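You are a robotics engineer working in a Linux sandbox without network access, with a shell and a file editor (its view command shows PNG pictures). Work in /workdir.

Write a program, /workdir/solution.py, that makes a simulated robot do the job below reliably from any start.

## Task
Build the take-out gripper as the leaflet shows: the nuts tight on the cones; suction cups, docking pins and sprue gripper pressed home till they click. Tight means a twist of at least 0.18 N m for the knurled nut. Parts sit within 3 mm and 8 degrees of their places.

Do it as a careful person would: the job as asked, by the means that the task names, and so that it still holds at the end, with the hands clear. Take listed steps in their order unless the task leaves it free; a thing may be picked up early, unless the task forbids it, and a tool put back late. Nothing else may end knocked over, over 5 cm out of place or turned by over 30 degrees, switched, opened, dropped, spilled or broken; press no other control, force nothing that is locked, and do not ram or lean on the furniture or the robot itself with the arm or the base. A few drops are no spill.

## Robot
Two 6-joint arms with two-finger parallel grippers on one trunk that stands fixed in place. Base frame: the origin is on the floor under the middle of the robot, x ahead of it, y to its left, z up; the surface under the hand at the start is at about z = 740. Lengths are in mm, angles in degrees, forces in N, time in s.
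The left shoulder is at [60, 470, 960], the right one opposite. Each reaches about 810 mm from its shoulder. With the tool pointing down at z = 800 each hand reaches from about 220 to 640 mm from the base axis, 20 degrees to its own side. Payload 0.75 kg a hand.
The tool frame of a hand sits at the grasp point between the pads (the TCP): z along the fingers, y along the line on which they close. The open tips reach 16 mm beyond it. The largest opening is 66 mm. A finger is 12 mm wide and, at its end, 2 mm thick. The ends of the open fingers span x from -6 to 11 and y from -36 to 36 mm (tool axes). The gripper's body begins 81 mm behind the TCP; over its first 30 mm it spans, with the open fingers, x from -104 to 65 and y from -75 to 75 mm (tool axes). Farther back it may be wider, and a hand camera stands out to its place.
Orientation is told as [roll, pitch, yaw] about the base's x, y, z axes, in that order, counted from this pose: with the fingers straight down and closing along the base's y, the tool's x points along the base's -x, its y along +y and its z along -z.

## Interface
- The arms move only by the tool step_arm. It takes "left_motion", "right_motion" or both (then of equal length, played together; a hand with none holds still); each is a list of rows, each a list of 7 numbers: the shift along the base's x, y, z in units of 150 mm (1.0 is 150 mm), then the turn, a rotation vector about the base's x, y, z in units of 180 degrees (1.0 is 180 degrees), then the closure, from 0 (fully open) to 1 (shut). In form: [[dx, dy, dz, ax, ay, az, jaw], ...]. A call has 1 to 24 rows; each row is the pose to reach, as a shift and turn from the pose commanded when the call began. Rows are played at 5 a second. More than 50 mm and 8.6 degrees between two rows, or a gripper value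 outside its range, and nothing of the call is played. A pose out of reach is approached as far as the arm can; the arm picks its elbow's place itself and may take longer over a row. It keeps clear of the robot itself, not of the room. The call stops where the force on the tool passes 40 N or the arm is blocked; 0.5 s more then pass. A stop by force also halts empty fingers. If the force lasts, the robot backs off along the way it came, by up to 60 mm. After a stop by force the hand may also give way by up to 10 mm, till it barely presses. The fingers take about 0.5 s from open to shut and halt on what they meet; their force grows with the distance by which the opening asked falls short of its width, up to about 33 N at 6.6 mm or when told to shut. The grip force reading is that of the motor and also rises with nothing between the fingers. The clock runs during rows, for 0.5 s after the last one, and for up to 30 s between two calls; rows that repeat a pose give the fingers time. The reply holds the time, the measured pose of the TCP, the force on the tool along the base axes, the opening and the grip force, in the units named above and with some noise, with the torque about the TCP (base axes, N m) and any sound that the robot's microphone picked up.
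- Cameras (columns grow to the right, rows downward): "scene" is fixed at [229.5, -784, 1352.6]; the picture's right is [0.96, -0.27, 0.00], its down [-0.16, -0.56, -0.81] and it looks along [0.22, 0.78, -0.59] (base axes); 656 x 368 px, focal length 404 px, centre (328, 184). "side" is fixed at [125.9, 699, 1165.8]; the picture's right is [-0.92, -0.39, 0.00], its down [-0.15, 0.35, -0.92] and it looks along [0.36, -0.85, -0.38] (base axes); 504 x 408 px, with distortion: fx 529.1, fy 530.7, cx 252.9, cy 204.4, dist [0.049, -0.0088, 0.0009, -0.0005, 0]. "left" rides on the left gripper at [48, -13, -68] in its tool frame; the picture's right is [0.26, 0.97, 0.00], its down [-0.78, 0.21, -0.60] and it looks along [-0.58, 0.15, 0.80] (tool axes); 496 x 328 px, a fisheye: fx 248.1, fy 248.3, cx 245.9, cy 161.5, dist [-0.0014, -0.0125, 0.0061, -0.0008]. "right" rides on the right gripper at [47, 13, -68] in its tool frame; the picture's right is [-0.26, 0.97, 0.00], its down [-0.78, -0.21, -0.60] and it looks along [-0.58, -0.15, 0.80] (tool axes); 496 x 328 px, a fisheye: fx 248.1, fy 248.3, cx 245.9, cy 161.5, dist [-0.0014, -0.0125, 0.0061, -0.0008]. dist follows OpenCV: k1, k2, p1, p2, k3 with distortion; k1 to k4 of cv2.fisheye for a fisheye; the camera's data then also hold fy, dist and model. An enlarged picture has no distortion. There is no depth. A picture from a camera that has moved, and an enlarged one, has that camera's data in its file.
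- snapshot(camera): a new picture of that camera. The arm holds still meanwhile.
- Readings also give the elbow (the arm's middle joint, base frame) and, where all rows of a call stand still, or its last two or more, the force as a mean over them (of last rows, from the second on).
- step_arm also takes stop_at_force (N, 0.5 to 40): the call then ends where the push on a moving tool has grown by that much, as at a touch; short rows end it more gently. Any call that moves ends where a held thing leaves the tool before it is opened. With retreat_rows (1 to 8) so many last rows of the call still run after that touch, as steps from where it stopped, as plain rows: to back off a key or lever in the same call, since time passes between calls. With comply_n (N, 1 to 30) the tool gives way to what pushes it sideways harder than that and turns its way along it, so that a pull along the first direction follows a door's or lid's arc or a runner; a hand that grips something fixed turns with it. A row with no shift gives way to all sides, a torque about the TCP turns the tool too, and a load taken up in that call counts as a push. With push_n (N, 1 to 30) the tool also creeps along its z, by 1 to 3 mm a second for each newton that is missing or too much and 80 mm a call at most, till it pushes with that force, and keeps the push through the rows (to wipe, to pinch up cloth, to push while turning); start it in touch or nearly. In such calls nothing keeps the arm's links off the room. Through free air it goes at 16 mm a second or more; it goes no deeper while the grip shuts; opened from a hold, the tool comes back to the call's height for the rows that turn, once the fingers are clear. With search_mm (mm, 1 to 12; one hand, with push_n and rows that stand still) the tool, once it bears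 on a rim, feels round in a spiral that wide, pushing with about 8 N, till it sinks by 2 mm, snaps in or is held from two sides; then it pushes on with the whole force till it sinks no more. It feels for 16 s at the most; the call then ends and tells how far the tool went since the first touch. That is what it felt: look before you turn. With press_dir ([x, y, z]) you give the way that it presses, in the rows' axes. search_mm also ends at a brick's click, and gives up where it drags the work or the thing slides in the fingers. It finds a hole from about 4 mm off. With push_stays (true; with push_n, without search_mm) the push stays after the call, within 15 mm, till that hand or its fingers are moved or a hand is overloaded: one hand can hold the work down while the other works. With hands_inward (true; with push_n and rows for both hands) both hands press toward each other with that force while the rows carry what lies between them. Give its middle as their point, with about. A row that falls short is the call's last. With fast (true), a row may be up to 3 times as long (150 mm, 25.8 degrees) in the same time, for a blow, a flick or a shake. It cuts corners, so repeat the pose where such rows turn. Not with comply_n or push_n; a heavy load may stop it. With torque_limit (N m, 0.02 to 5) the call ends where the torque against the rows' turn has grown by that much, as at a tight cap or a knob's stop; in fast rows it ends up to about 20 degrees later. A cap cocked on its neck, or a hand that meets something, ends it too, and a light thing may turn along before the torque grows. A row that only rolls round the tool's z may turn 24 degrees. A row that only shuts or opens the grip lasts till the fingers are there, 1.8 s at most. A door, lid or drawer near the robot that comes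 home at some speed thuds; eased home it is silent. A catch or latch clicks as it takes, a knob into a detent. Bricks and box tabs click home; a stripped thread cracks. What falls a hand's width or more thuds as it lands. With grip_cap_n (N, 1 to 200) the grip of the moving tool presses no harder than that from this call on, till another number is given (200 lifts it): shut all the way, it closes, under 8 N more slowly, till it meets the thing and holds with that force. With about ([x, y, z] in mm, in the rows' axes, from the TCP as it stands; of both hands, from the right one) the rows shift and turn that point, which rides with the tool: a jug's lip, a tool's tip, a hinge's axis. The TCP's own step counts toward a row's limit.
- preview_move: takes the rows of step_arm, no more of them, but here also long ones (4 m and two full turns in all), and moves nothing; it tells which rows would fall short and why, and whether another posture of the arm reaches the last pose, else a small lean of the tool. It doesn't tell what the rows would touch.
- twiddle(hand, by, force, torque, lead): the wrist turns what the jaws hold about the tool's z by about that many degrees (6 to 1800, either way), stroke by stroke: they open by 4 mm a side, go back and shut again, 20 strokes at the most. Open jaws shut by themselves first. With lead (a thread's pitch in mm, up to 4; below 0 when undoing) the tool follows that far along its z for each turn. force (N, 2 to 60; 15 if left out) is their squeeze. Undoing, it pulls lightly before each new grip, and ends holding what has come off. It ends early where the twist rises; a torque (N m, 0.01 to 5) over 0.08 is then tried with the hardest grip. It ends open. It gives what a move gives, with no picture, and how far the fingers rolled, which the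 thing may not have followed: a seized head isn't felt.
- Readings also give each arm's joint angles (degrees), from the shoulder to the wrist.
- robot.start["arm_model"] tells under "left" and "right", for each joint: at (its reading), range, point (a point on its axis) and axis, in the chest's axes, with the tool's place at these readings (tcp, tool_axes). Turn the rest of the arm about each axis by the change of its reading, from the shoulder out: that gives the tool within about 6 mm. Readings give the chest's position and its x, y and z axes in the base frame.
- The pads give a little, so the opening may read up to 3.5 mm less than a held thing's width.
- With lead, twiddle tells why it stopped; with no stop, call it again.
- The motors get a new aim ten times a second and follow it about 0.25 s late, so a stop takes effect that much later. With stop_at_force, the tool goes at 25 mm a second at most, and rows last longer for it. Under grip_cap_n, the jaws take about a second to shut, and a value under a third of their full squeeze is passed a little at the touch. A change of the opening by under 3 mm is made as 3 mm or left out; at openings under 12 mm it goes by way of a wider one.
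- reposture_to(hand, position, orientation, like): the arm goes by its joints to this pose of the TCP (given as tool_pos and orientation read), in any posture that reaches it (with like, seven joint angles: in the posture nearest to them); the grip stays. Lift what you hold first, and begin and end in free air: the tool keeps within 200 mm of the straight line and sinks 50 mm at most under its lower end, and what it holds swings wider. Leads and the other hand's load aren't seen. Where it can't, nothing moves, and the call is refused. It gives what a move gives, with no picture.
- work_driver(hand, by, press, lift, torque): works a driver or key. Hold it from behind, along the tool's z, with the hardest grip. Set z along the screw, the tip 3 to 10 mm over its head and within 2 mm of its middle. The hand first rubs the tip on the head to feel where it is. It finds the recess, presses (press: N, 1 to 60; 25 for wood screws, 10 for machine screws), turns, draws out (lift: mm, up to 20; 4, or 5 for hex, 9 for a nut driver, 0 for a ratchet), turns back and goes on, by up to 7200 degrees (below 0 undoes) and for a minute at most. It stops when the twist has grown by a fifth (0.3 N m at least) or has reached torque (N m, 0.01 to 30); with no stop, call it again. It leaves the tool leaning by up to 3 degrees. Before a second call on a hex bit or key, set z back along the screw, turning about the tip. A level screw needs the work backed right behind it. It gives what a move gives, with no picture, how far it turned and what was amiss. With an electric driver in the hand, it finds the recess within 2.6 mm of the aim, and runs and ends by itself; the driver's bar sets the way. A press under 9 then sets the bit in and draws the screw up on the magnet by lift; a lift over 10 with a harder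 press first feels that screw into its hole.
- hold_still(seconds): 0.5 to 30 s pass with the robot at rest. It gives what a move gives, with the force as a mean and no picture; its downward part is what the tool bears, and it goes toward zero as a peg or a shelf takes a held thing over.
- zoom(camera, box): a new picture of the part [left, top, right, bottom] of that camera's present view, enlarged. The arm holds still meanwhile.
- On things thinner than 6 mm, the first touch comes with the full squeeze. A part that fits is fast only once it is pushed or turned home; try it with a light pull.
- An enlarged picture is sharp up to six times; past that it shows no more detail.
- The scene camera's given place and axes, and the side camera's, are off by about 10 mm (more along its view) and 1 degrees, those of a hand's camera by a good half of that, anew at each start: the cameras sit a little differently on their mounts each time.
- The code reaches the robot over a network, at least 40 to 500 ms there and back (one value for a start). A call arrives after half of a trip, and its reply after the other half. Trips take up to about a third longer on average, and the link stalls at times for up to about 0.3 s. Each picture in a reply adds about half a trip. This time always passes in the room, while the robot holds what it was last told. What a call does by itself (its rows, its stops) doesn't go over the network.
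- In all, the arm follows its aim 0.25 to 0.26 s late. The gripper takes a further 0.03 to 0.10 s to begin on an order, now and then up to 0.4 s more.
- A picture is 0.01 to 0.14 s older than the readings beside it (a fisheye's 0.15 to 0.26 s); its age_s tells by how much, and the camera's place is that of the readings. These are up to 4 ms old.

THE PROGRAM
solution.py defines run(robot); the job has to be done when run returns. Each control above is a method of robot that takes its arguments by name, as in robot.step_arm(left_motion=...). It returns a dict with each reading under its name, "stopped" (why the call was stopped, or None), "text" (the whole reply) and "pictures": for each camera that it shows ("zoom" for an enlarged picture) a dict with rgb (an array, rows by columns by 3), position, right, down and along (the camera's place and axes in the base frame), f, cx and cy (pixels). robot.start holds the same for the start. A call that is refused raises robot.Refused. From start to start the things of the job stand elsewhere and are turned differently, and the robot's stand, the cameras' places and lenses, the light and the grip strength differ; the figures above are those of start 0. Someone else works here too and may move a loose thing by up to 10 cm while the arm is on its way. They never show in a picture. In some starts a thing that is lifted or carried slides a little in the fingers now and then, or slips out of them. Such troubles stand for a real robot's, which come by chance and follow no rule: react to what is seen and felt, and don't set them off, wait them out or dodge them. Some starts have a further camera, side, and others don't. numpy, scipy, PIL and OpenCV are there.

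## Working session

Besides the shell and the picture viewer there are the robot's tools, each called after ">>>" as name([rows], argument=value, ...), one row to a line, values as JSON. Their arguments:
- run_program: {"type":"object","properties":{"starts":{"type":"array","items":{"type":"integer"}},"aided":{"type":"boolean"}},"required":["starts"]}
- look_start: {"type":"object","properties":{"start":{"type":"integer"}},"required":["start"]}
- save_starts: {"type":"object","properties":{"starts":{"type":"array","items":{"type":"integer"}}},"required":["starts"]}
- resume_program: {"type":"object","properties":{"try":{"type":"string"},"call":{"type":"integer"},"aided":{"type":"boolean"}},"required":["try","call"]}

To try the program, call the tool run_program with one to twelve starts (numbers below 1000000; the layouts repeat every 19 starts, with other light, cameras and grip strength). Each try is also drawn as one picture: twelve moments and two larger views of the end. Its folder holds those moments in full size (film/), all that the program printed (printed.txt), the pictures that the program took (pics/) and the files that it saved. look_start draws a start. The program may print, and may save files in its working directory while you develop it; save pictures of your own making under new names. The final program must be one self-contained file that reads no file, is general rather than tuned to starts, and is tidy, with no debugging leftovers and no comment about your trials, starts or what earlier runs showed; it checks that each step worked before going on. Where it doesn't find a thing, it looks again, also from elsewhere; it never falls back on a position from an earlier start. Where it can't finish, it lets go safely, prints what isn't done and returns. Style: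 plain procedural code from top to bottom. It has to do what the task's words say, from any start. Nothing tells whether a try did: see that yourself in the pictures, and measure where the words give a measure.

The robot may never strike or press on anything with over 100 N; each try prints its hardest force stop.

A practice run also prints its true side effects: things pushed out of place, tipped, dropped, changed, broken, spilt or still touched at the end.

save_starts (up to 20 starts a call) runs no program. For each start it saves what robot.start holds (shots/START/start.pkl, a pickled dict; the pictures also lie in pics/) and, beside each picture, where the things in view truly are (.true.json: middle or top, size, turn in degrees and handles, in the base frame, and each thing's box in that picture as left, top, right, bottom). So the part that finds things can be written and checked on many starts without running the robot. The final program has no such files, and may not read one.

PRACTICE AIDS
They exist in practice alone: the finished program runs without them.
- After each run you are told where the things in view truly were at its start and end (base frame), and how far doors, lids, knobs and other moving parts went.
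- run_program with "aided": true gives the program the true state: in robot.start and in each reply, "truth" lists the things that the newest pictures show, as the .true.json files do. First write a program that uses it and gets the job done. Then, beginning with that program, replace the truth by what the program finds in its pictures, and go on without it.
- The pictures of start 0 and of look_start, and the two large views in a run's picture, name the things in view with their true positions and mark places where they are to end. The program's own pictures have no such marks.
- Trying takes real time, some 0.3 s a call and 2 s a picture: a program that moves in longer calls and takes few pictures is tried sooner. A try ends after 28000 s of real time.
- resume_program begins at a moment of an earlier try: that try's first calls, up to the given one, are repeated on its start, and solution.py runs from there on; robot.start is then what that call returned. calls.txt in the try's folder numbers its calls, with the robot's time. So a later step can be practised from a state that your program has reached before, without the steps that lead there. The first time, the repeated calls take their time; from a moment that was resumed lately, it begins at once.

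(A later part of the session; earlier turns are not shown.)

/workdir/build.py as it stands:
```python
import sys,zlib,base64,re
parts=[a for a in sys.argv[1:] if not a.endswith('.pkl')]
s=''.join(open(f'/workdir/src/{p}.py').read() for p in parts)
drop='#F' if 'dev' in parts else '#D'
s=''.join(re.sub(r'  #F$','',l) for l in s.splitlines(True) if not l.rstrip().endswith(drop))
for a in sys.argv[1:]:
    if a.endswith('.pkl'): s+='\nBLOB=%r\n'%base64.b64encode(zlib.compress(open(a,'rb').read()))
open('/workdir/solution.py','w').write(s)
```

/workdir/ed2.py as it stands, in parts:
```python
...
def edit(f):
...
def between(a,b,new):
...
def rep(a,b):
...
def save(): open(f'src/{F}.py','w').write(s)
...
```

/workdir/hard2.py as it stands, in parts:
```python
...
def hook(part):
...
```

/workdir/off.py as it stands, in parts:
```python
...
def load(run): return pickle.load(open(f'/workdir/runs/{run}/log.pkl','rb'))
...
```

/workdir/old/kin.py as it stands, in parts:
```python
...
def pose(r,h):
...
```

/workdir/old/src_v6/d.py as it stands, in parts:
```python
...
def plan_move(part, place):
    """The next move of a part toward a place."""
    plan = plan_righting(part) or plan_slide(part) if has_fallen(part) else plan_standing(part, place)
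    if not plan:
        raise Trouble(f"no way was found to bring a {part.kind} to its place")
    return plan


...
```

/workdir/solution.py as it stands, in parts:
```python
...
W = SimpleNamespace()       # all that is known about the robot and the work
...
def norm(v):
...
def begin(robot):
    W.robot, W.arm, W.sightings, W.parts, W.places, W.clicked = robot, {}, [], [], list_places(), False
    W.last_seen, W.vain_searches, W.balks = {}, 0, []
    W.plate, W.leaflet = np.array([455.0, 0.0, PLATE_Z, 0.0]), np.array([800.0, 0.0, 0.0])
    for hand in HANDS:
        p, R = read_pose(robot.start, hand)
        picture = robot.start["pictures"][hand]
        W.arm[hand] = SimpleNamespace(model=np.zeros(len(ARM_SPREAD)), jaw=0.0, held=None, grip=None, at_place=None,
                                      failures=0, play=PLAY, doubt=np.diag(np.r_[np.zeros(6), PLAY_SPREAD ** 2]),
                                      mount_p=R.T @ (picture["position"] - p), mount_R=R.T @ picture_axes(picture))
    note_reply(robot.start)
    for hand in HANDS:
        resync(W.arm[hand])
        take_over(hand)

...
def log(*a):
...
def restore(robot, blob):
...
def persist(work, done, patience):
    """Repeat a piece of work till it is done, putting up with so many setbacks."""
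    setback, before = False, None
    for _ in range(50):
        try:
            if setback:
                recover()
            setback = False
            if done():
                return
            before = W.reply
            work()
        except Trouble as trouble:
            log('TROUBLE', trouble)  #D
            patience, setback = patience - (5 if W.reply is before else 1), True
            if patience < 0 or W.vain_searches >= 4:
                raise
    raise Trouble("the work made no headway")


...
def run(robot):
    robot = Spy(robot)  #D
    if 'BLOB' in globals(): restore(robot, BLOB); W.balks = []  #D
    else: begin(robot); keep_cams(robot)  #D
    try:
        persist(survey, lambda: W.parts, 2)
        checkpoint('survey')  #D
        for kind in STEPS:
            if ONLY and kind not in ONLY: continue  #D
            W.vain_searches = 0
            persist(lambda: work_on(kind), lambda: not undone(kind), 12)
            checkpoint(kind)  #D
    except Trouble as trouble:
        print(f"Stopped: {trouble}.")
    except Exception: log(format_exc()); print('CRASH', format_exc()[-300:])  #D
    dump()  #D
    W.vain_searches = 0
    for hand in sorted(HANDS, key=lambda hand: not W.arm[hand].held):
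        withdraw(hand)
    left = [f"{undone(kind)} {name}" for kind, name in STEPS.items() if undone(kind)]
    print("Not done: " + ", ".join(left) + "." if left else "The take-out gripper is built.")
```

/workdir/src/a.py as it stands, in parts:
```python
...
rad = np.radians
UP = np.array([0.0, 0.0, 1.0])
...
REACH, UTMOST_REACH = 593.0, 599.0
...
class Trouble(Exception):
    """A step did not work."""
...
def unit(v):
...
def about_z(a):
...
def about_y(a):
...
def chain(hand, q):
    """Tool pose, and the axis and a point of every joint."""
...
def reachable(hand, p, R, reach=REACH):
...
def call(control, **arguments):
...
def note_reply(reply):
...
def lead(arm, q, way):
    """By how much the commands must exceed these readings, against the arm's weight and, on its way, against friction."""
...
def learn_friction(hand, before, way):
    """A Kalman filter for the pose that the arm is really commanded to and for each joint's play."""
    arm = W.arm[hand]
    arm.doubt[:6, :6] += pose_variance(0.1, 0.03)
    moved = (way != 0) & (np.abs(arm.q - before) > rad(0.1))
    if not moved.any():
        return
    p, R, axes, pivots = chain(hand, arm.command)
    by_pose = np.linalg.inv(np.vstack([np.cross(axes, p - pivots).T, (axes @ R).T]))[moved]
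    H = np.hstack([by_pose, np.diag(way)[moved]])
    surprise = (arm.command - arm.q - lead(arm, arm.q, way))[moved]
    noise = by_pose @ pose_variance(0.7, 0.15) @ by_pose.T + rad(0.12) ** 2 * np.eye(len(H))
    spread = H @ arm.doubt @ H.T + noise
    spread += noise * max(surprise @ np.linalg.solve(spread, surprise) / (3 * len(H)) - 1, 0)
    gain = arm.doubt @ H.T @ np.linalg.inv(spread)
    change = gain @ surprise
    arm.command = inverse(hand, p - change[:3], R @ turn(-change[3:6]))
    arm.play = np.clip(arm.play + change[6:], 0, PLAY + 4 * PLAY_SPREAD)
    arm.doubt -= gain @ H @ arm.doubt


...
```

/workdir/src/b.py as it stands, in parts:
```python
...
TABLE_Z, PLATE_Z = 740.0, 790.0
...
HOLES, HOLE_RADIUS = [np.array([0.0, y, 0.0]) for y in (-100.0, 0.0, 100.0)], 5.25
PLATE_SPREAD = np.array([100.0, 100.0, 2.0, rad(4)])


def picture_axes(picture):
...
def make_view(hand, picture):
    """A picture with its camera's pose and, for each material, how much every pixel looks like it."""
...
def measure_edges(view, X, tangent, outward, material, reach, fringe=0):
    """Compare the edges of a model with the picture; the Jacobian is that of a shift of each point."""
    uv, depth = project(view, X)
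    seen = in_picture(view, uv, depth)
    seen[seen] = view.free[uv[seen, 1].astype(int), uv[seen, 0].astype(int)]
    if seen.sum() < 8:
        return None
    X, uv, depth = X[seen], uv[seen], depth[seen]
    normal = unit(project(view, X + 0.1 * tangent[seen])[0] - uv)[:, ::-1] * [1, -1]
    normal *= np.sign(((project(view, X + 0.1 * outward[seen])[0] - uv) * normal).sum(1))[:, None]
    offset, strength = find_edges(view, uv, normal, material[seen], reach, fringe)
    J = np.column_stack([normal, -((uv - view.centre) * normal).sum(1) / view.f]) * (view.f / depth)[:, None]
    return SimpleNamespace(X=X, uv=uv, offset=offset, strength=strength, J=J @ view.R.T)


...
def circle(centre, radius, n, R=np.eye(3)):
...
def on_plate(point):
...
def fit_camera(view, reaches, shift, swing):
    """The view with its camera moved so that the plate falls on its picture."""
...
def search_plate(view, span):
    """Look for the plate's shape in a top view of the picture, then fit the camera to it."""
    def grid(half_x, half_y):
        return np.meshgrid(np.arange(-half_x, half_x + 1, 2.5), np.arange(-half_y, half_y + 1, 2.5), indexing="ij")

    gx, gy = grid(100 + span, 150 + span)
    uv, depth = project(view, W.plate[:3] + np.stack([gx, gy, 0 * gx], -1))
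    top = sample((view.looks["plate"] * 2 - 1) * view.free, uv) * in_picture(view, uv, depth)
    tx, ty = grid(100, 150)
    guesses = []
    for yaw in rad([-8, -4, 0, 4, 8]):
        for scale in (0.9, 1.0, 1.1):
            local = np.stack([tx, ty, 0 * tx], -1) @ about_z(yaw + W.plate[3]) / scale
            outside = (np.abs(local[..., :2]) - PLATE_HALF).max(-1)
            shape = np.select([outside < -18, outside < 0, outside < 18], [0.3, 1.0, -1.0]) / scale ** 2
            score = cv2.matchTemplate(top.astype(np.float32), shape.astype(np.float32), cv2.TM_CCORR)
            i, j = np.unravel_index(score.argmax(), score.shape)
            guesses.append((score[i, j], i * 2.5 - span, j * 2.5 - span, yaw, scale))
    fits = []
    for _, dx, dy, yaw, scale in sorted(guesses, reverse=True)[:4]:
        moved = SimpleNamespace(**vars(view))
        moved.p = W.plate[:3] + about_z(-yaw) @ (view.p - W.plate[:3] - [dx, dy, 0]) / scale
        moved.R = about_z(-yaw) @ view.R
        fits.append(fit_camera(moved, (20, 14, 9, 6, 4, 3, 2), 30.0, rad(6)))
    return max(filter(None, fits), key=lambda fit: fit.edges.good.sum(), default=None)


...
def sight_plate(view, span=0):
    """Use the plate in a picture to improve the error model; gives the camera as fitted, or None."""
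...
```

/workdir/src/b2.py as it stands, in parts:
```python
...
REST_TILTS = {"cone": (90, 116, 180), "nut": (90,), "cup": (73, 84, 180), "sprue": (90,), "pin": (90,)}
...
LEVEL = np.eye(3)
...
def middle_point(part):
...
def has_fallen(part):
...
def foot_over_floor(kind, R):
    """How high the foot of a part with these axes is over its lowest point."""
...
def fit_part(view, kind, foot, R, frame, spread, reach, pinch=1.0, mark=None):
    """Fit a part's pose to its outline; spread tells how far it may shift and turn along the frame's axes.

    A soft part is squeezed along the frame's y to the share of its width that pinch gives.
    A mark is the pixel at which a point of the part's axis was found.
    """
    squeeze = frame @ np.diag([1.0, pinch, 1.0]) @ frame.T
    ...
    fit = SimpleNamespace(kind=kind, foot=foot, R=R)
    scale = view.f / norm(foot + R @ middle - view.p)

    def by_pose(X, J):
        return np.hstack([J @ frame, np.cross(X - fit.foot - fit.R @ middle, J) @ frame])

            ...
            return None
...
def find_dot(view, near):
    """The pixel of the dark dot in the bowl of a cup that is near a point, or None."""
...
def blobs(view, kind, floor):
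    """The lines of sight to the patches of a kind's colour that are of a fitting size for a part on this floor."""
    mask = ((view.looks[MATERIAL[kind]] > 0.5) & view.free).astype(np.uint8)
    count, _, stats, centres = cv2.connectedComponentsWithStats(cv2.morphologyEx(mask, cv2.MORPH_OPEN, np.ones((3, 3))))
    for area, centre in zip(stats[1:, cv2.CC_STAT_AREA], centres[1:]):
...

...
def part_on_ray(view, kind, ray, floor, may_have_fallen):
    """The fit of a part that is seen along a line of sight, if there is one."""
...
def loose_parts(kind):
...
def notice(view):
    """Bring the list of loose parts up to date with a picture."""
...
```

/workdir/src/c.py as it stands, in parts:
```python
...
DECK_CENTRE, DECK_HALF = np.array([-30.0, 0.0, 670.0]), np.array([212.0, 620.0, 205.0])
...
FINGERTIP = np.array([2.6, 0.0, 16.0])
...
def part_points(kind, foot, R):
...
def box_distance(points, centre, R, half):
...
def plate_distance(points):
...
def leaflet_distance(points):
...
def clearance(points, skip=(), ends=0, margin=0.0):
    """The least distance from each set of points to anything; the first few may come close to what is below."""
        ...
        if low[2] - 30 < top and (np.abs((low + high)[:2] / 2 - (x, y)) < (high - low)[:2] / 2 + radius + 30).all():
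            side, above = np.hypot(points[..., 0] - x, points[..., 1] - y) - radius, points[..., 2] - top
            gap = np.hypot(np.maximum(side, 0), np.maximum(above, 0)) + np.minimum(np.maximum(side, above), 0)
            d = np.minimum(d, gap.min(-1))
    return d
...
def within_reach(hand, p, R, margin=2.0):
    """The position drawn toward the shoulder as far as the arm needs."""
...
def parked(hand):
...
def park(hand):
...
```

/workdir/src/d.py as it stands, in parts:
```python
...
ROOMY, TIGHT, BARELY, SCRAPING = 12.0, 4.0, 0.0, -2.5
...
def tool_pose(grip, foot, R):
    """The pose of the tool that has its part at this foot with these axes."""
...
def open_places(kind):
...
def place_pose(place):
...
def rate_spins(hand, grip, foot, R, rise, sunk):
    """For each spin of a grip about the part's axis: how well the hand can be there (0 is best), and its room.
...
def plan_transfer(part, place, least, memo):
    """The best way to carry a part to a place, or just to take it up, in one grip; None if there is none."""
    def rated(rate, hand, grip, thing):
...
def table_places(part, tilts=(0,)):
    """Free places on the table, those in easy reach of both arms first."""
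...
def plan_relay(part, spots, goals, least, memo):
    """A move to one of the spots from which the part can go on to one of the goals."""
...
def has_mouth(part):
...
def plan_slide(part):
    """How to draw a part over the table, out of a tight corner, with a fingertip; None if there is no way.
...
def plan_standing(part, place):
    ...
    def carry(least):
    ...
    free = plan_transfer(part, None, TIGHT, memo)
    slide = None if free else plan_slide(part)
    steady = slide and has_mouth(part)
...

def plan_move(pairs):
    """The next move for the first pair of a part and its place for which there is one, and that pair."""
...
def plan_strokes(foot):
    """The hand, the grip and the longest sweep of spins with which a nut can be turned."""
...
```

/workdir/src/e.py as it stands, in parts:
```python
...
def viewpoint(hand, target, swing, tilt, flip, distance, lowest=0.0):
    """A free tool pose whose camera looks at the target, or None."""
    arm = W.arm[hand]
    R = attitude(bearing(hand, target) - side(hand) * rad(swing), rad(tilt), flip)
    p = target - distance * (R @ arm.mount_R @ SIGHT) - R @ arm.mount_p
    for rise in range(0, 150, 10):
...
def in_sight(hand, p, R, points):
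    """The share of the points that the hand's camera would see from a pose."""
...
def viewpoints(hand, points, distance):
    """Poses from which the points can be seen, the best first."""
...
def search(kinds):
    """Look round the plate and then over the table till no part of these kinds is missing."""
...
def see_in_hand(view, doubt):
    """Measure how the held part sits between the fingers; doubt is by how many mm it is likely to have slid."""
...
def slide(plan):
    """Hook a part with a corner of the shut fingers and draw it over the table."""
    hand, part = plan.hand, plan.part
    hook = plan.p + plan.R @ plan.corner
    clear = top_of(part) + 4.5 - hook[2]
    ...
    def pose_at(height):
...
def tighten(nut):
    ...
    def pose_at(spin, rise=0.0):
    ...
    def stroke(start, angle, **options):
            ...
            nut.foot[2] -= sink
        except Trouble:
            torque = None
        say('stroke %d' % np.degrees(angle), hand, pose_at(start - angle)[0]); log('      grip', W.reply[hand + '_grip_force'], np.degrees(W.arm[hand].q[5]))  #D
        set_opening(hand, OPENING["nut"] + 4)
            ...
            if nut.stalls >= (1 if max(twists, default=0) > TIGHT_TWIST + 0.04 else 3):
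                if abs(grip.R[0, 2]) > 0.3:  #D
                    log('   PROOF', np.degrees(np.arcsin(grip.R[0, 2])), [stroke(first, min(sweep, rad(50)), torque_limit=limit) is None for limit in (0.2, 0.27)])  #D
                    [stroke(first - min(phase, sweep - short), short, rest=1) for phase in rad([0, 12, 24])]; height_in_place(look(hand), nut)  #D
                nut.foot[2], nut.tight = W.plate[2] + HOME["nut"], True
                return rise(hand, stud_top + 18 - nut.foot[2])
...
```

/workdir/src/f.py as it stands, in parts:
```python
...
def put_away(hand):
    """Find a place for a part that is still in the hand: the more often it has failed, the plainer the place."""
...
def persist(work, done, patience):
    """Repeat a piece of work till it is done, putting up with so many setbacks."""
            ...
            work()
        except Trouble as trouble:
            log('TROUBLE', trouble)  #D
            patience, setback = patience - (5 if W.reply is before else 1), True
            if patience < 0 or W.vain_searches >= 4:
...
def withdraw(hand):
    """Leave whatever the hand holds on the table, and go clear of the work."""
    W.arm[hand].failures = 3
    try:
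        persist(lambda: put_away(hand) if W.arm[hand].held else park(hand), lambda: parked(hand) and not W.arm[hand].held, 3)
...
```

```bash
cd /workdir; cat > ed16.py <<'EOF'
from ed2 import *
edit('e')
rep('''    """Hook a part with a corner of the shut fingers and draw it over the table."""
    hand, part = plan.hand, plan.part
''','''    """Hook a part with a corner of the shut fingers and draw it over the table; each miss makes it reach farther."""
    hand, part = plan.hand, plan.part
    misses = sum(norm(spot - part.foot) < 5 for spot in W.hooked)
    W.hooked.append(part.foot)
    plan.p = plan.p + 3 * (misses % 4) * plan.R[:, 2]
''')
between("                if abs(grip.R[0, 2]) > 0.3:  #D\n","                nut.foot[2], nut.tight =","")
save()
edit('a')
rep("W.last_seen, W.vain_searches, W.balks = {}, 0, []","W.last_seen, W.vain_searches, W.balks, W.hooked = {}, 0, [], []")
save()
edit('f')
rep("for _ in range(50):","for _ in range(70):")
rep("restore(robot, BLOB); W.balks = []","restore(robot, BLOB); W.balks = []; W.hooked = []")
save()
EOF
cat ed2.py | head -30; python3 ed16.py; grep -n "nut.stalls" -A3 src/e.py | tail -8
python3 build.py a b b2 c d e f
cat > chk.py <<'EOF'
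import ast,re,collections,builtins
s=open('solution.py').read(); t=ast.parse(s)
words=collections.Counter(re.findall(r'[A-Za-z_]\w*',s))
top=set()
for n in t.body:
    if isinstance(n,(ast.FunctionDef,ast.ClassDef)): top.add(n.name)
    elif isinstance(n,ast.Assign):
        for x in ast.walk(n):
            if isinstance(x,ast.Name) and isinstance(x.ctx,ast.Store): top.add(x.id)
    elif isinstance(n,(ast.Import,ast.ImportFrom)):
        top|={a.asname or a.name for a in n.names}
loads=collections.Counter(x.id for x in ast.walk(t) if isinstance(x,ast.Name) and isinstance(x.ctx,ast.Load))
print('unused top',[n for n in top if not loads[n]])
for f in t.body:
    if isinstance(f,ast.FunctionDef):
        st={x.id for x in ast.walk(f) if isinstance(x,ast.Name) and isinstance(x.ctx,ast.Store)}|{x.arg for x in ast.walk(f) if isinstance(x,ast.arg)}|{x.name for x in ast.walk(f) if isinstance(x,(ast.FunctionDef,ast.ExceptHandler)) and x is not f and x.name}
        ld={x.id for x in ast.walk(f) if isinstance(x,ast.Name) and isinstance(x.ctx,ast.Load)}
        if st-ld-{'_'}: print('unused in',f.name,st-ld-{'_'})
        u=ld-st-top-set(dir(builtins))
        if u: print('UNDEFINED in',f.name,u)
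        sh=st&top
        if sh: print('shadow in',f.name,sh)
As={x.attr for x in ast.walk(t) if isinstance(x,ast.Attribute) and isinstance(x.ctx,ast.Store)}|{k.arg for x in ast.walk(t) if isinstance(x,ast.Call) and getattr(x.func,'id','')=='SimpleNamespace' for k in x.keywords if k.arg}
Al={x.attr for x in ast.walk(t) if isinstance(x,ast.Attribute) and isinstance(x.ctx,ast.Load)}
print('attrs never read',As-Al)
print('lines',s.count('\n'),'longest',sorted((len(l) for l in s.splitlines()),reverse=True)[:8], 'over120',sum(len(l)>120 for l in s.splitlines()))
print([l for l in s.splitlines() if re.search(r'#[DF]|log\(\'|say\(|shot\(|truth|dbg|open\(',l)])
EOF
python3 chk.py
```

```text
from sub import sub
def edit(f):
    global s,F
    F=f; s=open(f'src/{f}.py').read()
def between(a,b,new):
    global s
    i=s.index(a); j=s.index(b,i) if b else len(s); s=s[:i]+new+s[j:]
def rep(a,b):
    global s
    assert s.count(a)==1,(a,s.count(a)); s=s.replace(a,b)
def save(): open(f'src/{F}.py','w').write(s)
if __name__=='__main__':
  edit('a')
  rep('arm.command, arm.push, arm.way = arm.q.copy(), 0.0, np.zeros(6)','arm.command, arm.push = arm.q.copy(), 0.0')
  rep('arm.push, arm.way = push, np.where(way, way, arm.way)','arm.push = push')
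  rep('grip=None, way=np.zeros(6), ','grip=None, ')
  between('def nudge(','def order_opening','''def levers(hand, point):
    """How a point of the tool moves with each joint."""
    q = W.arm[hand].q
    p, R, axes, pivots = chain(hand, q + joint_errors(hand, q))
    return np.cross(axes, p + R @ point - pivots).T


def fine_step(hand, point, shift):
    """Turns of shoulder and wrist that shift a point of the tool; friction holds the other joints still."""
    J = levers(hand, point) * (0, 1, 0, 1, 1, 0)
    return np.linalg.solve(J.T @ J + 100 * np.eye(6), J.T @ shift)


def aim(hand, point, goal, tolerance):
572:            nut.stalls += height is None or height < HOME["nut"] + 2
573:            if nut.stalls >= (1 if max(twists, default=0) > TIGHT_TWIST + 0.04 else 3):
574-                nut.foot[2], nut.tight = W.plate[2] + HOME["nut"], True
575-                return rise(hand, stud_top + 18 - nut.foot[2])
576-    raise Trouble("a nut would not run down its stud")
unused top ['run']
shadow in inverse {'x', 'y', 'z'}
shadow in play_poses {'x'}
shadow in pose_variance {'angle'}
shadow in learn_friction {'moved'}
shadow in assume_command {'angle'}
shadow in ramp {'x'}
shadow in table_colour {'x'}
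shadow in frustum_outline {'x', 'z'}
shadow in plate_edges {'x'}
shadow in fit_camera {'x'}
shadow in search_plate {'moved'}
shadow in fit_models {'x'}
shadow in middle_of {'kind'}
shadow in foot_over_floor {'kind', 'z'}
shadow in part_outline {'kind', 'x'}
shadow in fit_part {'kind', 'x'}
shadow in silhouette {'kind', 'z'}
shadow in behind_plate {'x', 'y', 'z'}
shadow in likeness {'kind'}
shadow in open_view {'kind'}
unused in blobs {'count'}
shadow in blobs {'kind'}
shadow in fit_resting {'kind'}
shadow in part_on_ray {'kind'}
shadow in loose_parts {'kind'}
shadow in missing {'kind'}
shadow in notice {'kind'}
shadow in jaw_turn {'angle'}
shadow in find_leaflet {'y', 'x'}
shadow in finger_points {'y', 'x'}
shadow in part_points {'kind', 'z'}
shadow in box_distance {'x'}
shadow in leaflet_distance {'x', 'y', 'z'}
shadow in posts {'x', 'y', 'z'}
shadow in clearance {'side', 'y', 'x'}
shadow in make_grip {'kind'}
shadow in rolled {'angle'}
shadow in seated {'kind'}
shadow in list_grips {'angle', 'kind'}
shadow in list_side_grips {'kind'}
shadow in make_place {'kind'}
shadow in list_places {'kind'}
shadow in open_places {'kind'}
shadow in rate_spins {'rise'}
shadow in rate_putting {'rise'}
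shadow in table_places {'y', 'x'}
shadow in standing_places {'angle'}
shadow in hook_points {'z'}
shadow in plan_slide {'angle'}
shadow in pair_up {'kind'}
shadow in plan_standing {'slide'}
shadow in viewpoint {'rise'}
shadow in calibrate {'y', 'x'}
shadow in search {'kind', 'y', 'x'}
shadow in inspect {'angle'}
shadow in grips_it {'kind'}
shadow in see_in_hand {'angle', 'kind'}
shadow in lead_in {'kind'}
shadow in lead_home {'kind'}
shadow in tighten {'angle', 'rise'}
shadow in advance {'kind'}
unused in persist {'trouble'}
shadow in slack_parts {'kind'}
shadow in work_on {'kind'}
shadow in undone {'kind'}
shadow in run {'kind'}
attrs never read {'covariance', 'uv'}
lines 2248 longest [130, 130, 129, 128, 127, 127, 127, 126] over120 26
[]
```

```bash
cd /workdir; awk 'length>120 {print FILENAME": "$0}' src/{a,b,b2,c,d,e,f}.py | grep -v '#D$'; grep -n "covariance" src/*.py *.py | grep -v solution | cut -c1-120 | head; grep -n -w -E "moved|rise" src/{a,b,c,d,e}.py | grep -v "rise(hand" | cut -c1-170
```

```text
src/a.py:     W.clicked = W.clicked or any(line.startswith("heard") and "snap" in line for line in reply.get("text", "").split("\n"))
src/a.py:     note_reply(call("step_arm", **{hand + "_motion": rows}, **{name: value for name, value in options.items() if value}))
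src/a.py:     """By how much the commands must exceed these readings, against the arm's weight and, on its way, against friction."""
src/b.py:     if fitted is None or fitted.edges.good.sum() < np.interp(len(fitted.edges.good), (50, 75, 150, 500), (42, 60, 60, 200)):
src/b2.py:     return [about_z(heading) @ about_y(rad(tilt)) for tilt in tilts for heading in rad(range(0, 360, 30 if tilt % 180 else 360))]
src/b2.py:         edges = measure_edges(view, fit.foot + X @ squeeze, tangent @ squeeze, outward, material, reach, int(3 * scale) + 1)
src/b2.py:     blue = cv2.morphologyEx((view.looks["blue"] > 0.4).astype(np.uint8), cv2.MORPH_CLOSE, np.ones((int(4 * scale),) * 2))
src/b2.py:     ring = np.min([np.roll(light, np.round(shift[:2]).astype(int), (0, 1)) for shift in circle(0 * UP, 2.4 * scale, 10)[0]], 0)
src/b2.py:     core = (darker > darker.max() / 2) & (np.linalg.norm(pixels - pixels.reshape(-1, 2)[darker.argmax()], axis=-1) < 2 * scale)
src/b2.py:             for fit in filter(None, (part_on_ray(clear, kind, ray, floor, astray) for ray in blobs(clear, kind, floor))):
src/b2.py:     elif known and fit.quality > min(known[0].quality, 0.7) and not has_fallen(fit) and abs(known[0].foot[2] - fit.foot[2]) < 1:
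src/b2.py:     """By how much the sprue gripper is turned from these axes, and the pixel between its jaws if they are plain to see."""
src/c.py:                 found += [(x, y, radius, z + radius) for x, y, z in part.foot + np.linspace(0, height, 7)[:, None] * part.R[:, 2]]
src/d.py:     return SimpleNamespace(kind=kind, foot=pads - height * R[2], R=R.T, cost=cost + 4 * abs(tilt) + 0.2 * (tilt < 0) + end_on)
src/d.py:             alike = (np.abs(axes[:, :, 1] @ pose[:, 1]) > np.cos(rad(22))) & (axes[:, :, 2] @ pose[:, 2] > np.cos(rad(14)))
src/d.py:             plan = plan or plan_relay(part, table_places(part, REST_TILTS[part.kind][:1])[:120], stands[:3], least, memo)
src/d.py:     return R, FINGERTIP - np.column_stack([5.5 * np.sign(R[:, 2, 0]), 2 * np.clip(R[:, 2, 1] / 0.4, -1, 1), 0 * R[:, 2, 2]])
src/d.py:             room = clearance(shape + np.linspace(0, length, length // 10 + 1)[:, None, None] * direction, (), len(shape))
src/d.py:             there = SimpleNamespace(kind=stand_in, foot=np.r_[(middle_point(part) + length * direction)[:2], TABLE_Z], R=LEVEL)
src/d.py:                     score = hook.score + min(room.min(), ROOMY) - min(room[0], ROOMY) - 0.015 * length + taking.score / 5
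src/d.py:     _, steps, hand, grip, first = max((plan for plan in plans if plan[1] >= 2), key=lambda plan: plan[0], default=[0] * 5)
src/e.py:     hidden = np.min([plate_distance(rays), leaflet_distance(rays) + 5, box_distance(rays, DECK_CENTRE, LEVEL, DECK_HALF) + 10], 0)
src/e.py:                 rated.append((in_sight(hand, *pose, points) + 0.3 * unit(ray)[2] - norm(ray) / 700 - abs(swing) / 2000, pose))
src/e.py:     for target in last + [on_plate(0 * UP)] * bool(last) + sorted(near + far, key=lambda p: norm(p - last[0]) if last else 0):
src/e.py:     """Lower the held part onto its stud or into its hole, stirring it lightly on the rim; tells whether it has entered."""
src/f.py:         persist(lambda: put_away(hand) if W.arm[hand].held else park(hand), lambda: parked(hand) and not W.arm[hand].held, 3)
src/b.py:252:    W.covariance = np.linalg.inv(H)
src/a.py:220:    moved = (way != 0) & (np.abs(arm.q - before) > rad(0.1))
src/a.py:221:    if not moved.any():
src/a.py:224:    by_pose = np.linalg.inv(np.vstack([np.cross(axes, p - pivots).T, (axes @ R).T]))[moved]
src/a.py:225:    H = np.hstack([by_pose, np.diag(way)[moved]])
src/a.py:226:    surprise = (arm.command - arm.q - lead(arm, arm.q, way))[moved]
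src/b.py:189:    """The view with its camera moved so that the plate falls on its picture."""
src/b.py:222:        moved = SimpleNamespace(**vars(view))
src/b.py:223:        moved.p = W.plate[:3] + about_z(-yaw) @ (view.p - W.plate[:3] - [dx, dy, 0]) / scale
src/b.py:224:        moved.R = about_z(-yaw) @ view.R
src/b.py:225:        fits.append(fit_camera(moved, (20, 14, 9, 6, 4, 3, 2), 30.0, rad(6)))
src/d.py:101:def rate_spins(hand, grip, foot, R, rise, sunk):
src/d.py:108:    able = reachable(hand, p + rise * UP, axes, UTMOST_REACH) & ((np.abs(axes[:, 2, 1]) < 0.1) | (R[2, 2] > 0.9))
src/d.py:120:        at_ease = reachable(hand, p + rise * UP, axes) & reachable(hand, p, axes)
src/d.py:134:    rise = 20.0 if place.on_table else ENTRY[place.kind] - place.point[2] + 8
src/d.py:135:    return rate_spins(hand, grip, *place_pose(place), rise, 5.0 if place.on_table else 20.0)
src/d.py:166:def moved(part, foot, R):
src/d.py:202:            parts, W.parts, there = W.parts, others, moved(part, *place_pose(spot))
src/e.py:21:    for rise in range(0, 150, 10):
src/e.py:22:        there = within_reach(hand, p + rise * UP, R)
src/e.py:509:    def pose_at(spin, rise=0.0):
src/e.py:510:        return tool_pose(grip, nut.foot + rise * UP, about_z(spin))
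```

```bash
cd /workdir; cat > ed17.py <<'EOF'
from ed2 import *
edit('a')
rep('''    W.clicked = W.clicked or any(line.startswith("heard") and "snap" in line for line in reply.get("text", "").split("\\n"))
''','''    sounds = [line for line in reply.get("text", "").split("\\n") if line.startswith("heard")]
    W.clicked = W.clicked or any("snap" in sound for sound in sounds)
''')
rep('''    note_reply(call("step_arm", **{hand + "_motion": rows}, **{name: value for name, value in options.items() if value}))
''','''    options = {name: value for name, value in options.items() if value}
    note_reply(call("step_arm", **{hand + "_motion": rows}, **options))
''')
rep("By how much the commands must exceed these readings, against the arm's weight and, on its way, against friction.","How far the commands must exceed these readings, against the arm's weight and, on its way, its friction.")
between("    moved = (way != 0)","    noise = by_pose",'''    turned = (way != 0) & (np.abs(arm.q - before) > rad(0.1))
    if not turned.any():
        return
    p, R, axes, pivots = chain(hand, arm.command)
    by_pose = np.linalg.inv(np.vstack([np.cross(axes, p - pivots).T, (axes @ R).T]))[turned]
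    H = np.hstack([by_pose, np.diag(way)[turned]])
    surprise = (arm.command - arm.q - lead(arm, arm.q, way))[turned]
''')
save()
edit('b')
rep("    W.covariance = np.linalg.inv(H)\n","")
rep('''    if fitted is None or fitted.edges.good.sum() < np.interp(len(fitted.edges.good), (50, 75, 150, 500), (42, 60, 60, 200)):
''','''    if fitted is None or fitted.edges.good.sum() < np.interp(len(fitted.edges.good), *ENOUGH_EDGES):
''')
rep("PLATE_SPREAD = np.array([100.0, 100.0, 2.0, rad(4)])\n","PLATE_SPREAD = np.array([100.0, 100.0, 2.0, rad(4)])\nENOUGH_EDGES = (50, 75, 150, 500), (42, 60, 60, 200)      # of so many edge points in view, so many must fit\n")
between("        moved = SimpleNamespace(**vars(view))","    return max(filter(None, fits)",'''        guess = SimpleNamespace(**vars(view))
        guess.p = W.plate[:3] + about_z(-yaw) @ (view.p - W.plate[:3] - [dx, dy, 0]) / scale
        guess.R = about_z(-yaw) @ view.R
        fits.append(fit_camera(guess, (20, 14, 9, 6, 4, 3, 2), 30.0, rad(6)))
''')
rep("SimpleNamespace(X=X, uv=uv, offset","SimpleNamespace(X=X, offset")
save()
edit('b2')
rep("    return [about_z(heading) @ about_y(rad(tilt)) for tilt in tilts for heading in rad(range(0, 360, 30 if tilt % 180 else 360))]",
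    "    return [about_z(heading) @ about_y(rad(tilt))\n            for tilt in tilts for heading in rad(range(0, 360, 30 if tilt % 180 else 360))]")
rep("        edges = measure_edges(view, fit.foot + X @ squeeze, tangent @ squeeze, outward, material, reach, int(3 * scale) + 1)",
    "        edges = measure_edges(view, fit.foot + X @ squeeze, tangent @ squeeze, outward, material, reach, fringe)")
rep("    scale = view.f / norm(foot + R @ middle - view.p)\n","    scale = view.f / norm(foot + R @ middle - view.p)\n    fringe = int(3 * scale) + 1\n")
rep('''    blue = cv2.morphologyEx((view.looks["blue"] > 0.4).astype(np.uint8), cv2.MORPH_CLOSE, np.ones((int(4 * scale),) * 2))
''','''    blue = (view.looks["blue"] > 0.4).astype(np.uint8)
    blue = cv2.morphologyEx(blue, cv2.MORPH_CLOSE, np.ones((int(4 * scale),) * 2))
''')
rep('''    ring = np.min([np.roll(light, np.round(shift[:2]).astype(int), (0, 1)) for shift in circle(0 * UP, 2.4 * scale, 10)[0]], 0)
    darker = (ring - light) * possible
''','''    ring = np.round(circle(0 * UP, 2.4 * scale, 10)[0][:, :2]).astype(int)
    darker = (np.min([np.roll(light, shift, (0, 1)) for shift in ring], 0) - light) * possible
''')
rep('''    core = (darker > darker.max() / 2) & (np.linalg.norm(pixels - pixels.reshape(-1, 2)[darker.argmax()], axis=-1) < 2 * scale)
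''','''    darkest = pixels.reshape(-1, 2)[darker.argmax()]
    core = (darker > darker.max() / 2) & (np.linalg.norm(pixels - darkest, axis=-1) < 2 * scale)
''')
rep('''            for fit in filter(None, (part_on_ray(clear, kind, ray, floor, astray) for ray in blobs(clear, kind, floor))):
''','''            fits = (part_on_ray(clear, kind, ray, floor, astray) for ray in blobs(clear, kind, floor))
            for fit in filter(None, fits):
''')
rep('''    elif known and fit.quality > min(known[0].quality, 0.7) and not has_fallen(fit) and abs(known[0].foot[2] - fit.foot[2]) < 1:
        known[0].foot, known[0].quality = fit.foot, fit.quality
''','''    elif known and not has_fallen(fit) and abs(known[0].foot[2] - fit.foot[2]) < 1:
        if fit.quality > min(known[0].quality, 0.7):
            known[0].foot, known[0].quality = fit.foot, fit.quality
''')
rep("By how much the sprue gripper is turned from these axes, and the pixel between its jaws if they are plain to see.","How far the sprue gripper is turned from these axes, and the pixel between its jaws if they are plain.")
rep("    count, _, stats, centres = cv2.connectedComponentsWithStats(cv2.morphologyEx(mask, cv2.MORPH_OPEN, np.ones((3, 3))))","    stats, centres = cv2.connectedComponentsWithStats(cv2.morphologyEx(mask, cv2.MORPH_OPEN, np.ones((3, 3))))[2:]")
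save()
edit('c')
rep('''                found += [(x, y, radius, z + radius) for x, y, z in part.foot + np.linspace(0, height, 7)[:, None] * part.R[:, 2]]
''','''                axis = part.foot + np.linspace(0, height, 7)[:, None] * part.R[:, 2]
                found += [(x, y, radius, z + radius) for x, y, z in axis]
''')
rep('''            side, above = np.hypot(points[..., 0] - x, points[..., 1] - y) - radius, points[..., 2] - top
            gap = np.hypot(np.maximum(side, 0), np.maximum(above, 0)) + np.minimum(np.maximum(side, above), 0)
''','''            beside, above = np.hypot(points[..., 0] - x, points[..., 1] - y) - radius, points[..., 2] - top
            gap = np.hypot(np.maximum(beside, 0), np.maximum(above, 0)) + np.minimum(np.maximum(beside, above), 0)
''')
save()
edit('d')
rep('''    return SimpleNamespace(kind=kind, foot=pads - height * R[2], R=R.T, cost=cost + 4 * abs(tilt) + 0.2 * (tilt < 0) + end_on)
''','''    cost += 4 * abs(tilt) + 0.2 * (tilt < 0) + end_on
    return SimpleNamespace(kind=kind, foot=pads - height * R[2], R=R.T, cost=cost)
''')
rep('''            alike = (np.abs(axes[:, :, 1] @ pose[:, 1]) > np.cos(rad(22))) & (axes[:, :, 2] @ pose[:, 2] > np.cos(rad(14)))
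''','''            alike = np.abs(axes[:, :, 1] @ pose[:, 1]) > np.cos(rad(22))
            alike &= axes[:, :, 2] @ pose[:, 2] > np.cos(rad(14))
''')
rep('''            plan = plan or plan_relay(part, table_places(part, REST_TILTS[part.kind][:1])[:120], stands[:3], least, memo)
            if plan:
''','''            if not plan:
                plan = plan_relay(part, table_places(part, REST_TILTS[part.kind][:1])[:120], stands[:3], least, memo)
            if plan:
''')
rep('''    return R, FINGERTIP - np.column_stack([5.5 * np.sign(R[:, 2, 0]), 2 * np.clip(R[:, 2, 1] / 0.4, -1, 1), 0 * R[:, 2, 2]])
''','''    x, y, _ = R[:, 2].T
    return R, FINGERTIP - np.column_stack([5.5 * np.sign(x), 2 * np.clip(y / 0.4, -1, 1), 0 * x])
''')
rep('''            room = clearance(shape + np.linspace(0, length, length // 10 + 1)[:, None, None] * direction, (), len(shape))
''','''            stages = np.linspace(0, length, length // 10 + 1)[:, None, None]
            room = clearance(shape + stages * direction, (), len(shape))
''')
rep('''            there = SimpleNamespace(kind=stand_in, foot=np.r_[(middle_point(part) + length * direction)[:2], TABLE_Z], R=LEVEL)
            taking = plan_transfer(there, None, 8.0, {})
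''','''            there = np.r_[(middle_point(part) + length * direction)[:2], TABLE_Z]
            taking = plan_transfer(SimpleNamespace(kind=stand_in, foot=there, R=LEVEL), None, 8.0, {})
''')
rep('''                    score = hook.score + min(room.min(), ROOMY) - min(room[0], ROOMY) - 0.015 * length + taking.score / 5
''','''                    narrowing = min(room[0], ROOMY) - min(room.min(), ROOMY)
                    score = hook.score - narrowing - 0.015 * length + taking.score / 5
''')
rep('''    _, steps, hand, grip, first = max((plan for plan in plans if plan[1] >= 2), key=lambda plan: plan[0], default=[0] * 5)
    if not steps:
        raise Trouble("no way was found to turn a nut")
''','''    plans = [plan for plan in plans if plan[1] >= 2]
    if not plans:
        raise Trouble("no way was found to turn a nut")
    _, steps, hand, grip, first = max(plans, key=lambda plan: plan[0])
''')
rep("def rate_spins(hand, grip, foot, R, rise, sunk):","def rate_spins(hand, grip, foot, R, lift, sunk):")
rep("    able = reachable(hand, p + rise * UP, axes, UTMOST_REACH)","    able = reachable(hand, p + lift * UP, axes, UTMOST_REACH)")
rep("at_ease = reachable(hand, p + rise * UP, axes)","at_ease = reachable(hand, p + lift * UP, axes)")
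rep("    rise = 20.0 if place.on_table","    lift = 20.0 if place.on_table")
rep("*place_pose(place), rise, 5.0","*place_pose(place), lift, 5.0")
between("    slide = None if free else plan_slide(part)","def plan_move",'''    drag = None if free else plan_slide(part)
    steady = drag and has_mouth(part)
    plan = (carry(TIGHT) if free else steady and drag.room > TIGHT and drag) or carry(2.0) or (steady and drag)
    return plan or carry(BARELY) or carry(SCRAPING) or drag


''')
save()
edit('e')
rep("    for rise in range(0, 150, 10):\n        there = within_reach(hand, p + rise * UP, R)","    for lift in range(0, 150, 10):\n        there = within_reach(hand, p + lift * UP, R)")
rep("    def pose_at(spin, rise=0.0):\n        return tool_pose(grip, nut.foot + rise * UP, about_z(spin))","    def pose_at(spin, lift=0.0):\n        return tool_pose(grip, nut.foot + lift * UP, about_z(spin))")
rep('''    hidden = np.min([plate_distance(rays), leaflet_distance(rays) + 5, box_distance(rays, DECK_CENTRE, LEVEL, DECK_HALF) + 10], 0)
    return ((hidden.min(1) > 0)''','''    deck = box_distance(rays, DECK_CENTRE, LEVEL, DECK_HALF)
    room = np.min([plate_distance(rays), leaflet_distance(rays) + 5, deck + 10], 0)
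    return ((room.min(1) > 0)''')
rep('''                rated.append((in_sight(hand, *pose, points) + 0.3 * unit(ray)[2] - norm(ray) / 700 - abs(swing) / 2000, pose))
''','''                score = in_sight(hand, *pose, points) + 0.3 * unit(ray)[2] - norm(ray) / 700 - abs(swing) / 2000
                rated.append((score, pose))
''')
rep('''    for target in last + [on_plate(0 * UP)] * bool(last) + sorted(near + far, key=lambda p: norm(p - last[0]) if last else 0):
''','''    targets = near + far
    if last:
        targets = last + [on_plate(0 * UP)] + sorted(targets, key=lambda p: norm(p - last[0]))
    for target in targets:
''')
rep("Lower the held part onto its stud or into its hole, stirring it lightly on the rim; tells whether it has entered.","Lower the held part onto its stud or into its hole, stirring it lightly on the rim; tells if it entered.")
save()
edit('f')
rep('''        persist(lambda: put_away(hand) if W.arm[hand].held else park(hand), lambda: parked(hand) and not W.arm[hand].held, 3)
''','''        persist(lambda: put_away(hand) if arm.held else park(hand), lambda: parked(hand) and not arm.held, 3)
''')
rep("    W.arm[hand].failures = 3\n    try:","    arm = W.arm[hand]\n    arm.failures = 3\n    try:")
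rep("        except Trouble as trouble:\n            log('TROUBLE', trouble)  #D\n","        except Trouble:\n            log('TROUBLE', sys.exc_info()[1])  #D\n")
save()
EOF
python3 ed17.py; python3 build.py a b b2 c d e f; python3 chk.py | grep -v shadow; awk 'length>120' solution.py; diff <(cd old/src_v8; cat a.py b.py b2.py c.py d.py e.py f.py) <(cd src; cat a.py b.py b2.py c.py d.py e.py f.py) | grep -c '^[<>]'
```

```text
unused top ['run']
attrs never read set()
lines 2270 longest [120, 120, 120, 119, 119, 119, 118, 118] over120 0
[]
158
```

```bash
cd /workdir; cat > t27.py <<'EOF'
import sys,pickle,hashlib
D=sys.argv[1]
for _p in ('a','b','b2','c','d','e','f','dev'): exec(compile(open(f'{D}/{_p}.py').read(),_p,'exec'))
np.set_printoptions(precision=3)
L=pickle.load(open('runs/026_start168/log.pkl','rb'))
def view_of(n):
    e=next(e for e in L if e['n']>=n); vars(W).update(pickle.loads(e['state'])); W.sightings=[]; W.robot=SimpleNamespace(truth=e["truth"],n=e["n"]); W.reply={}
    return make_view(e['hand'],dict(e['picture'],rgb=cv2.imdecode(e['picture']['rgb'],1)))
v=view_of(0); f=search_plate(v,180); print(f.p,f.edges.good.sum())
for n in (60,869,921,941,1100,1200,1250):
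    v=view_of(n); notice(v); print(n,len(W.parts),sum(p.foot for p in W.parts))
    s=sight_plate(view_of(n)); print(s and s.p)
    v=view_of(n)
    if W.arm[v.hand].held:
        a=W.arm[v.hand]; print(see_in_hand(v,1.5),a.held.kind,a.grip.foot, find_dot(v,a.held.foot+18.7*a.held.R[:,2]))
for e in L:
    st=pickle.loads(e['state']); a=st['arm'][e['hand']]
    if a.held and a.held.kind=='cup':
        v=view_of(e['n']); print(e['n'],find_dot(v,a.held.foot+18.7*a.held.R[:,2]))
n,st=pickle.load(open('runs/026_start149/cp_sprue.pkl','rb')); vars(W).update(st); W.balks=[]
cup=min(loose_parts('cup'),key=lambda p:norm(p.foot[:2]-(604,7)))
m=plan_move([(cup,open_places('cup')[0])])[0]; print(m.score,m.shift,m.p); W.balks=[(m.p,m.R)]
cup.R=about_y(rad(73)); cup.foot=np.array([500,-200,740+foot_over_floor('cup',cup.R)])
m=plan_move([(cup,open_places('cup')[0])])[0]; print(m.score,m.shift,m.p)
print([(h,a,b) for h,g,a,b in [plan_strokes(place_pose(p)[0]) for p in W.places if p.kind=='nut']])
print(viewpoints('left',part_points('cup',cup.foot,cup.R),140)[0][0])
EOF
(python3 t27.py src > v/new.txt 2>&1 &  python3 t27.py old/src_v8 > v/old.txt 2>&1; wait); diff v/old.txt v/new.txt && echo SAME; wc -l v/new.txt; tail -5 v/new.txt | cut -c1-200
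```

```text
41c41
<   File "d", line 343, in plan_move
---
>   File "d", line 349, in plan_move
42 v/new.txt
  File "/workdir/t27.py", line 24, in <module>
    m=plan_move([(cup,open_places('cup')[0])])[0]; print(m.score,m.shift,m.p)
      ~~~~~~~~~^^^^^^^^^^^^^^^^^^^^^^^^^^^^^^^
  File "d", line 349, in plan_move
Trouble: no way was found to bring a cup to its place
```

```bash
cd /workdir; sed -i 's/cup.foot=np.array(\[500,-200,/print([(p.kind,p.foot.round()) for p in W.parts if is_loose(p)]); cup.foot=np.array([480,-300,/' t27.py; (python3 t27.py src > v/new.txt 2>&1 &  python3 t27.py old/src_v8 > v/old.txt 2>&1; wait); diff v/old.txt v/new.txt && echo SAME; tail -5 v/new.txt | cut -c1-400
```

```text
SAME
-6.17273838399498 [ -0. -55.   0.] [599.839 -10.994 777.73 ]
[('cup', array([ 518., -181.,  740.])), ('pin', array([370., -42., 745.])), ('cup', array([605.,   5., 740.])), ('cup', array([ 325., -224.,  740.])), ('cup', array([ 397., -262.,  740.])), ('pin', array([ 370., -101.,  745.]))]
-0.4103751907361345 None [ 502.417 -300.     760.561]
[('left', 5.759586531581288, np.float64(0.8726646259971648)), ('right', 1.3962634015954636, np.float64(0.8726646259971648)), ('left', 1.0471975511965976, np.float64(3.6651914291880923)), ('right', 1.9198621771937623, np.float64(2.0943951023931953))]
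[ 396.081 -130.164  833.742]
```

```bash
cd /workdir; python3 build.py a b b2 c d e f; python3 -c "import solution; print('ok')"; cp -r src old/src_v9; cp solution.py old/final_v9.py; md5sum solution.py
```

```text
ok
53b73bcb3432c30b48a88c07048bda23  solution.py
```

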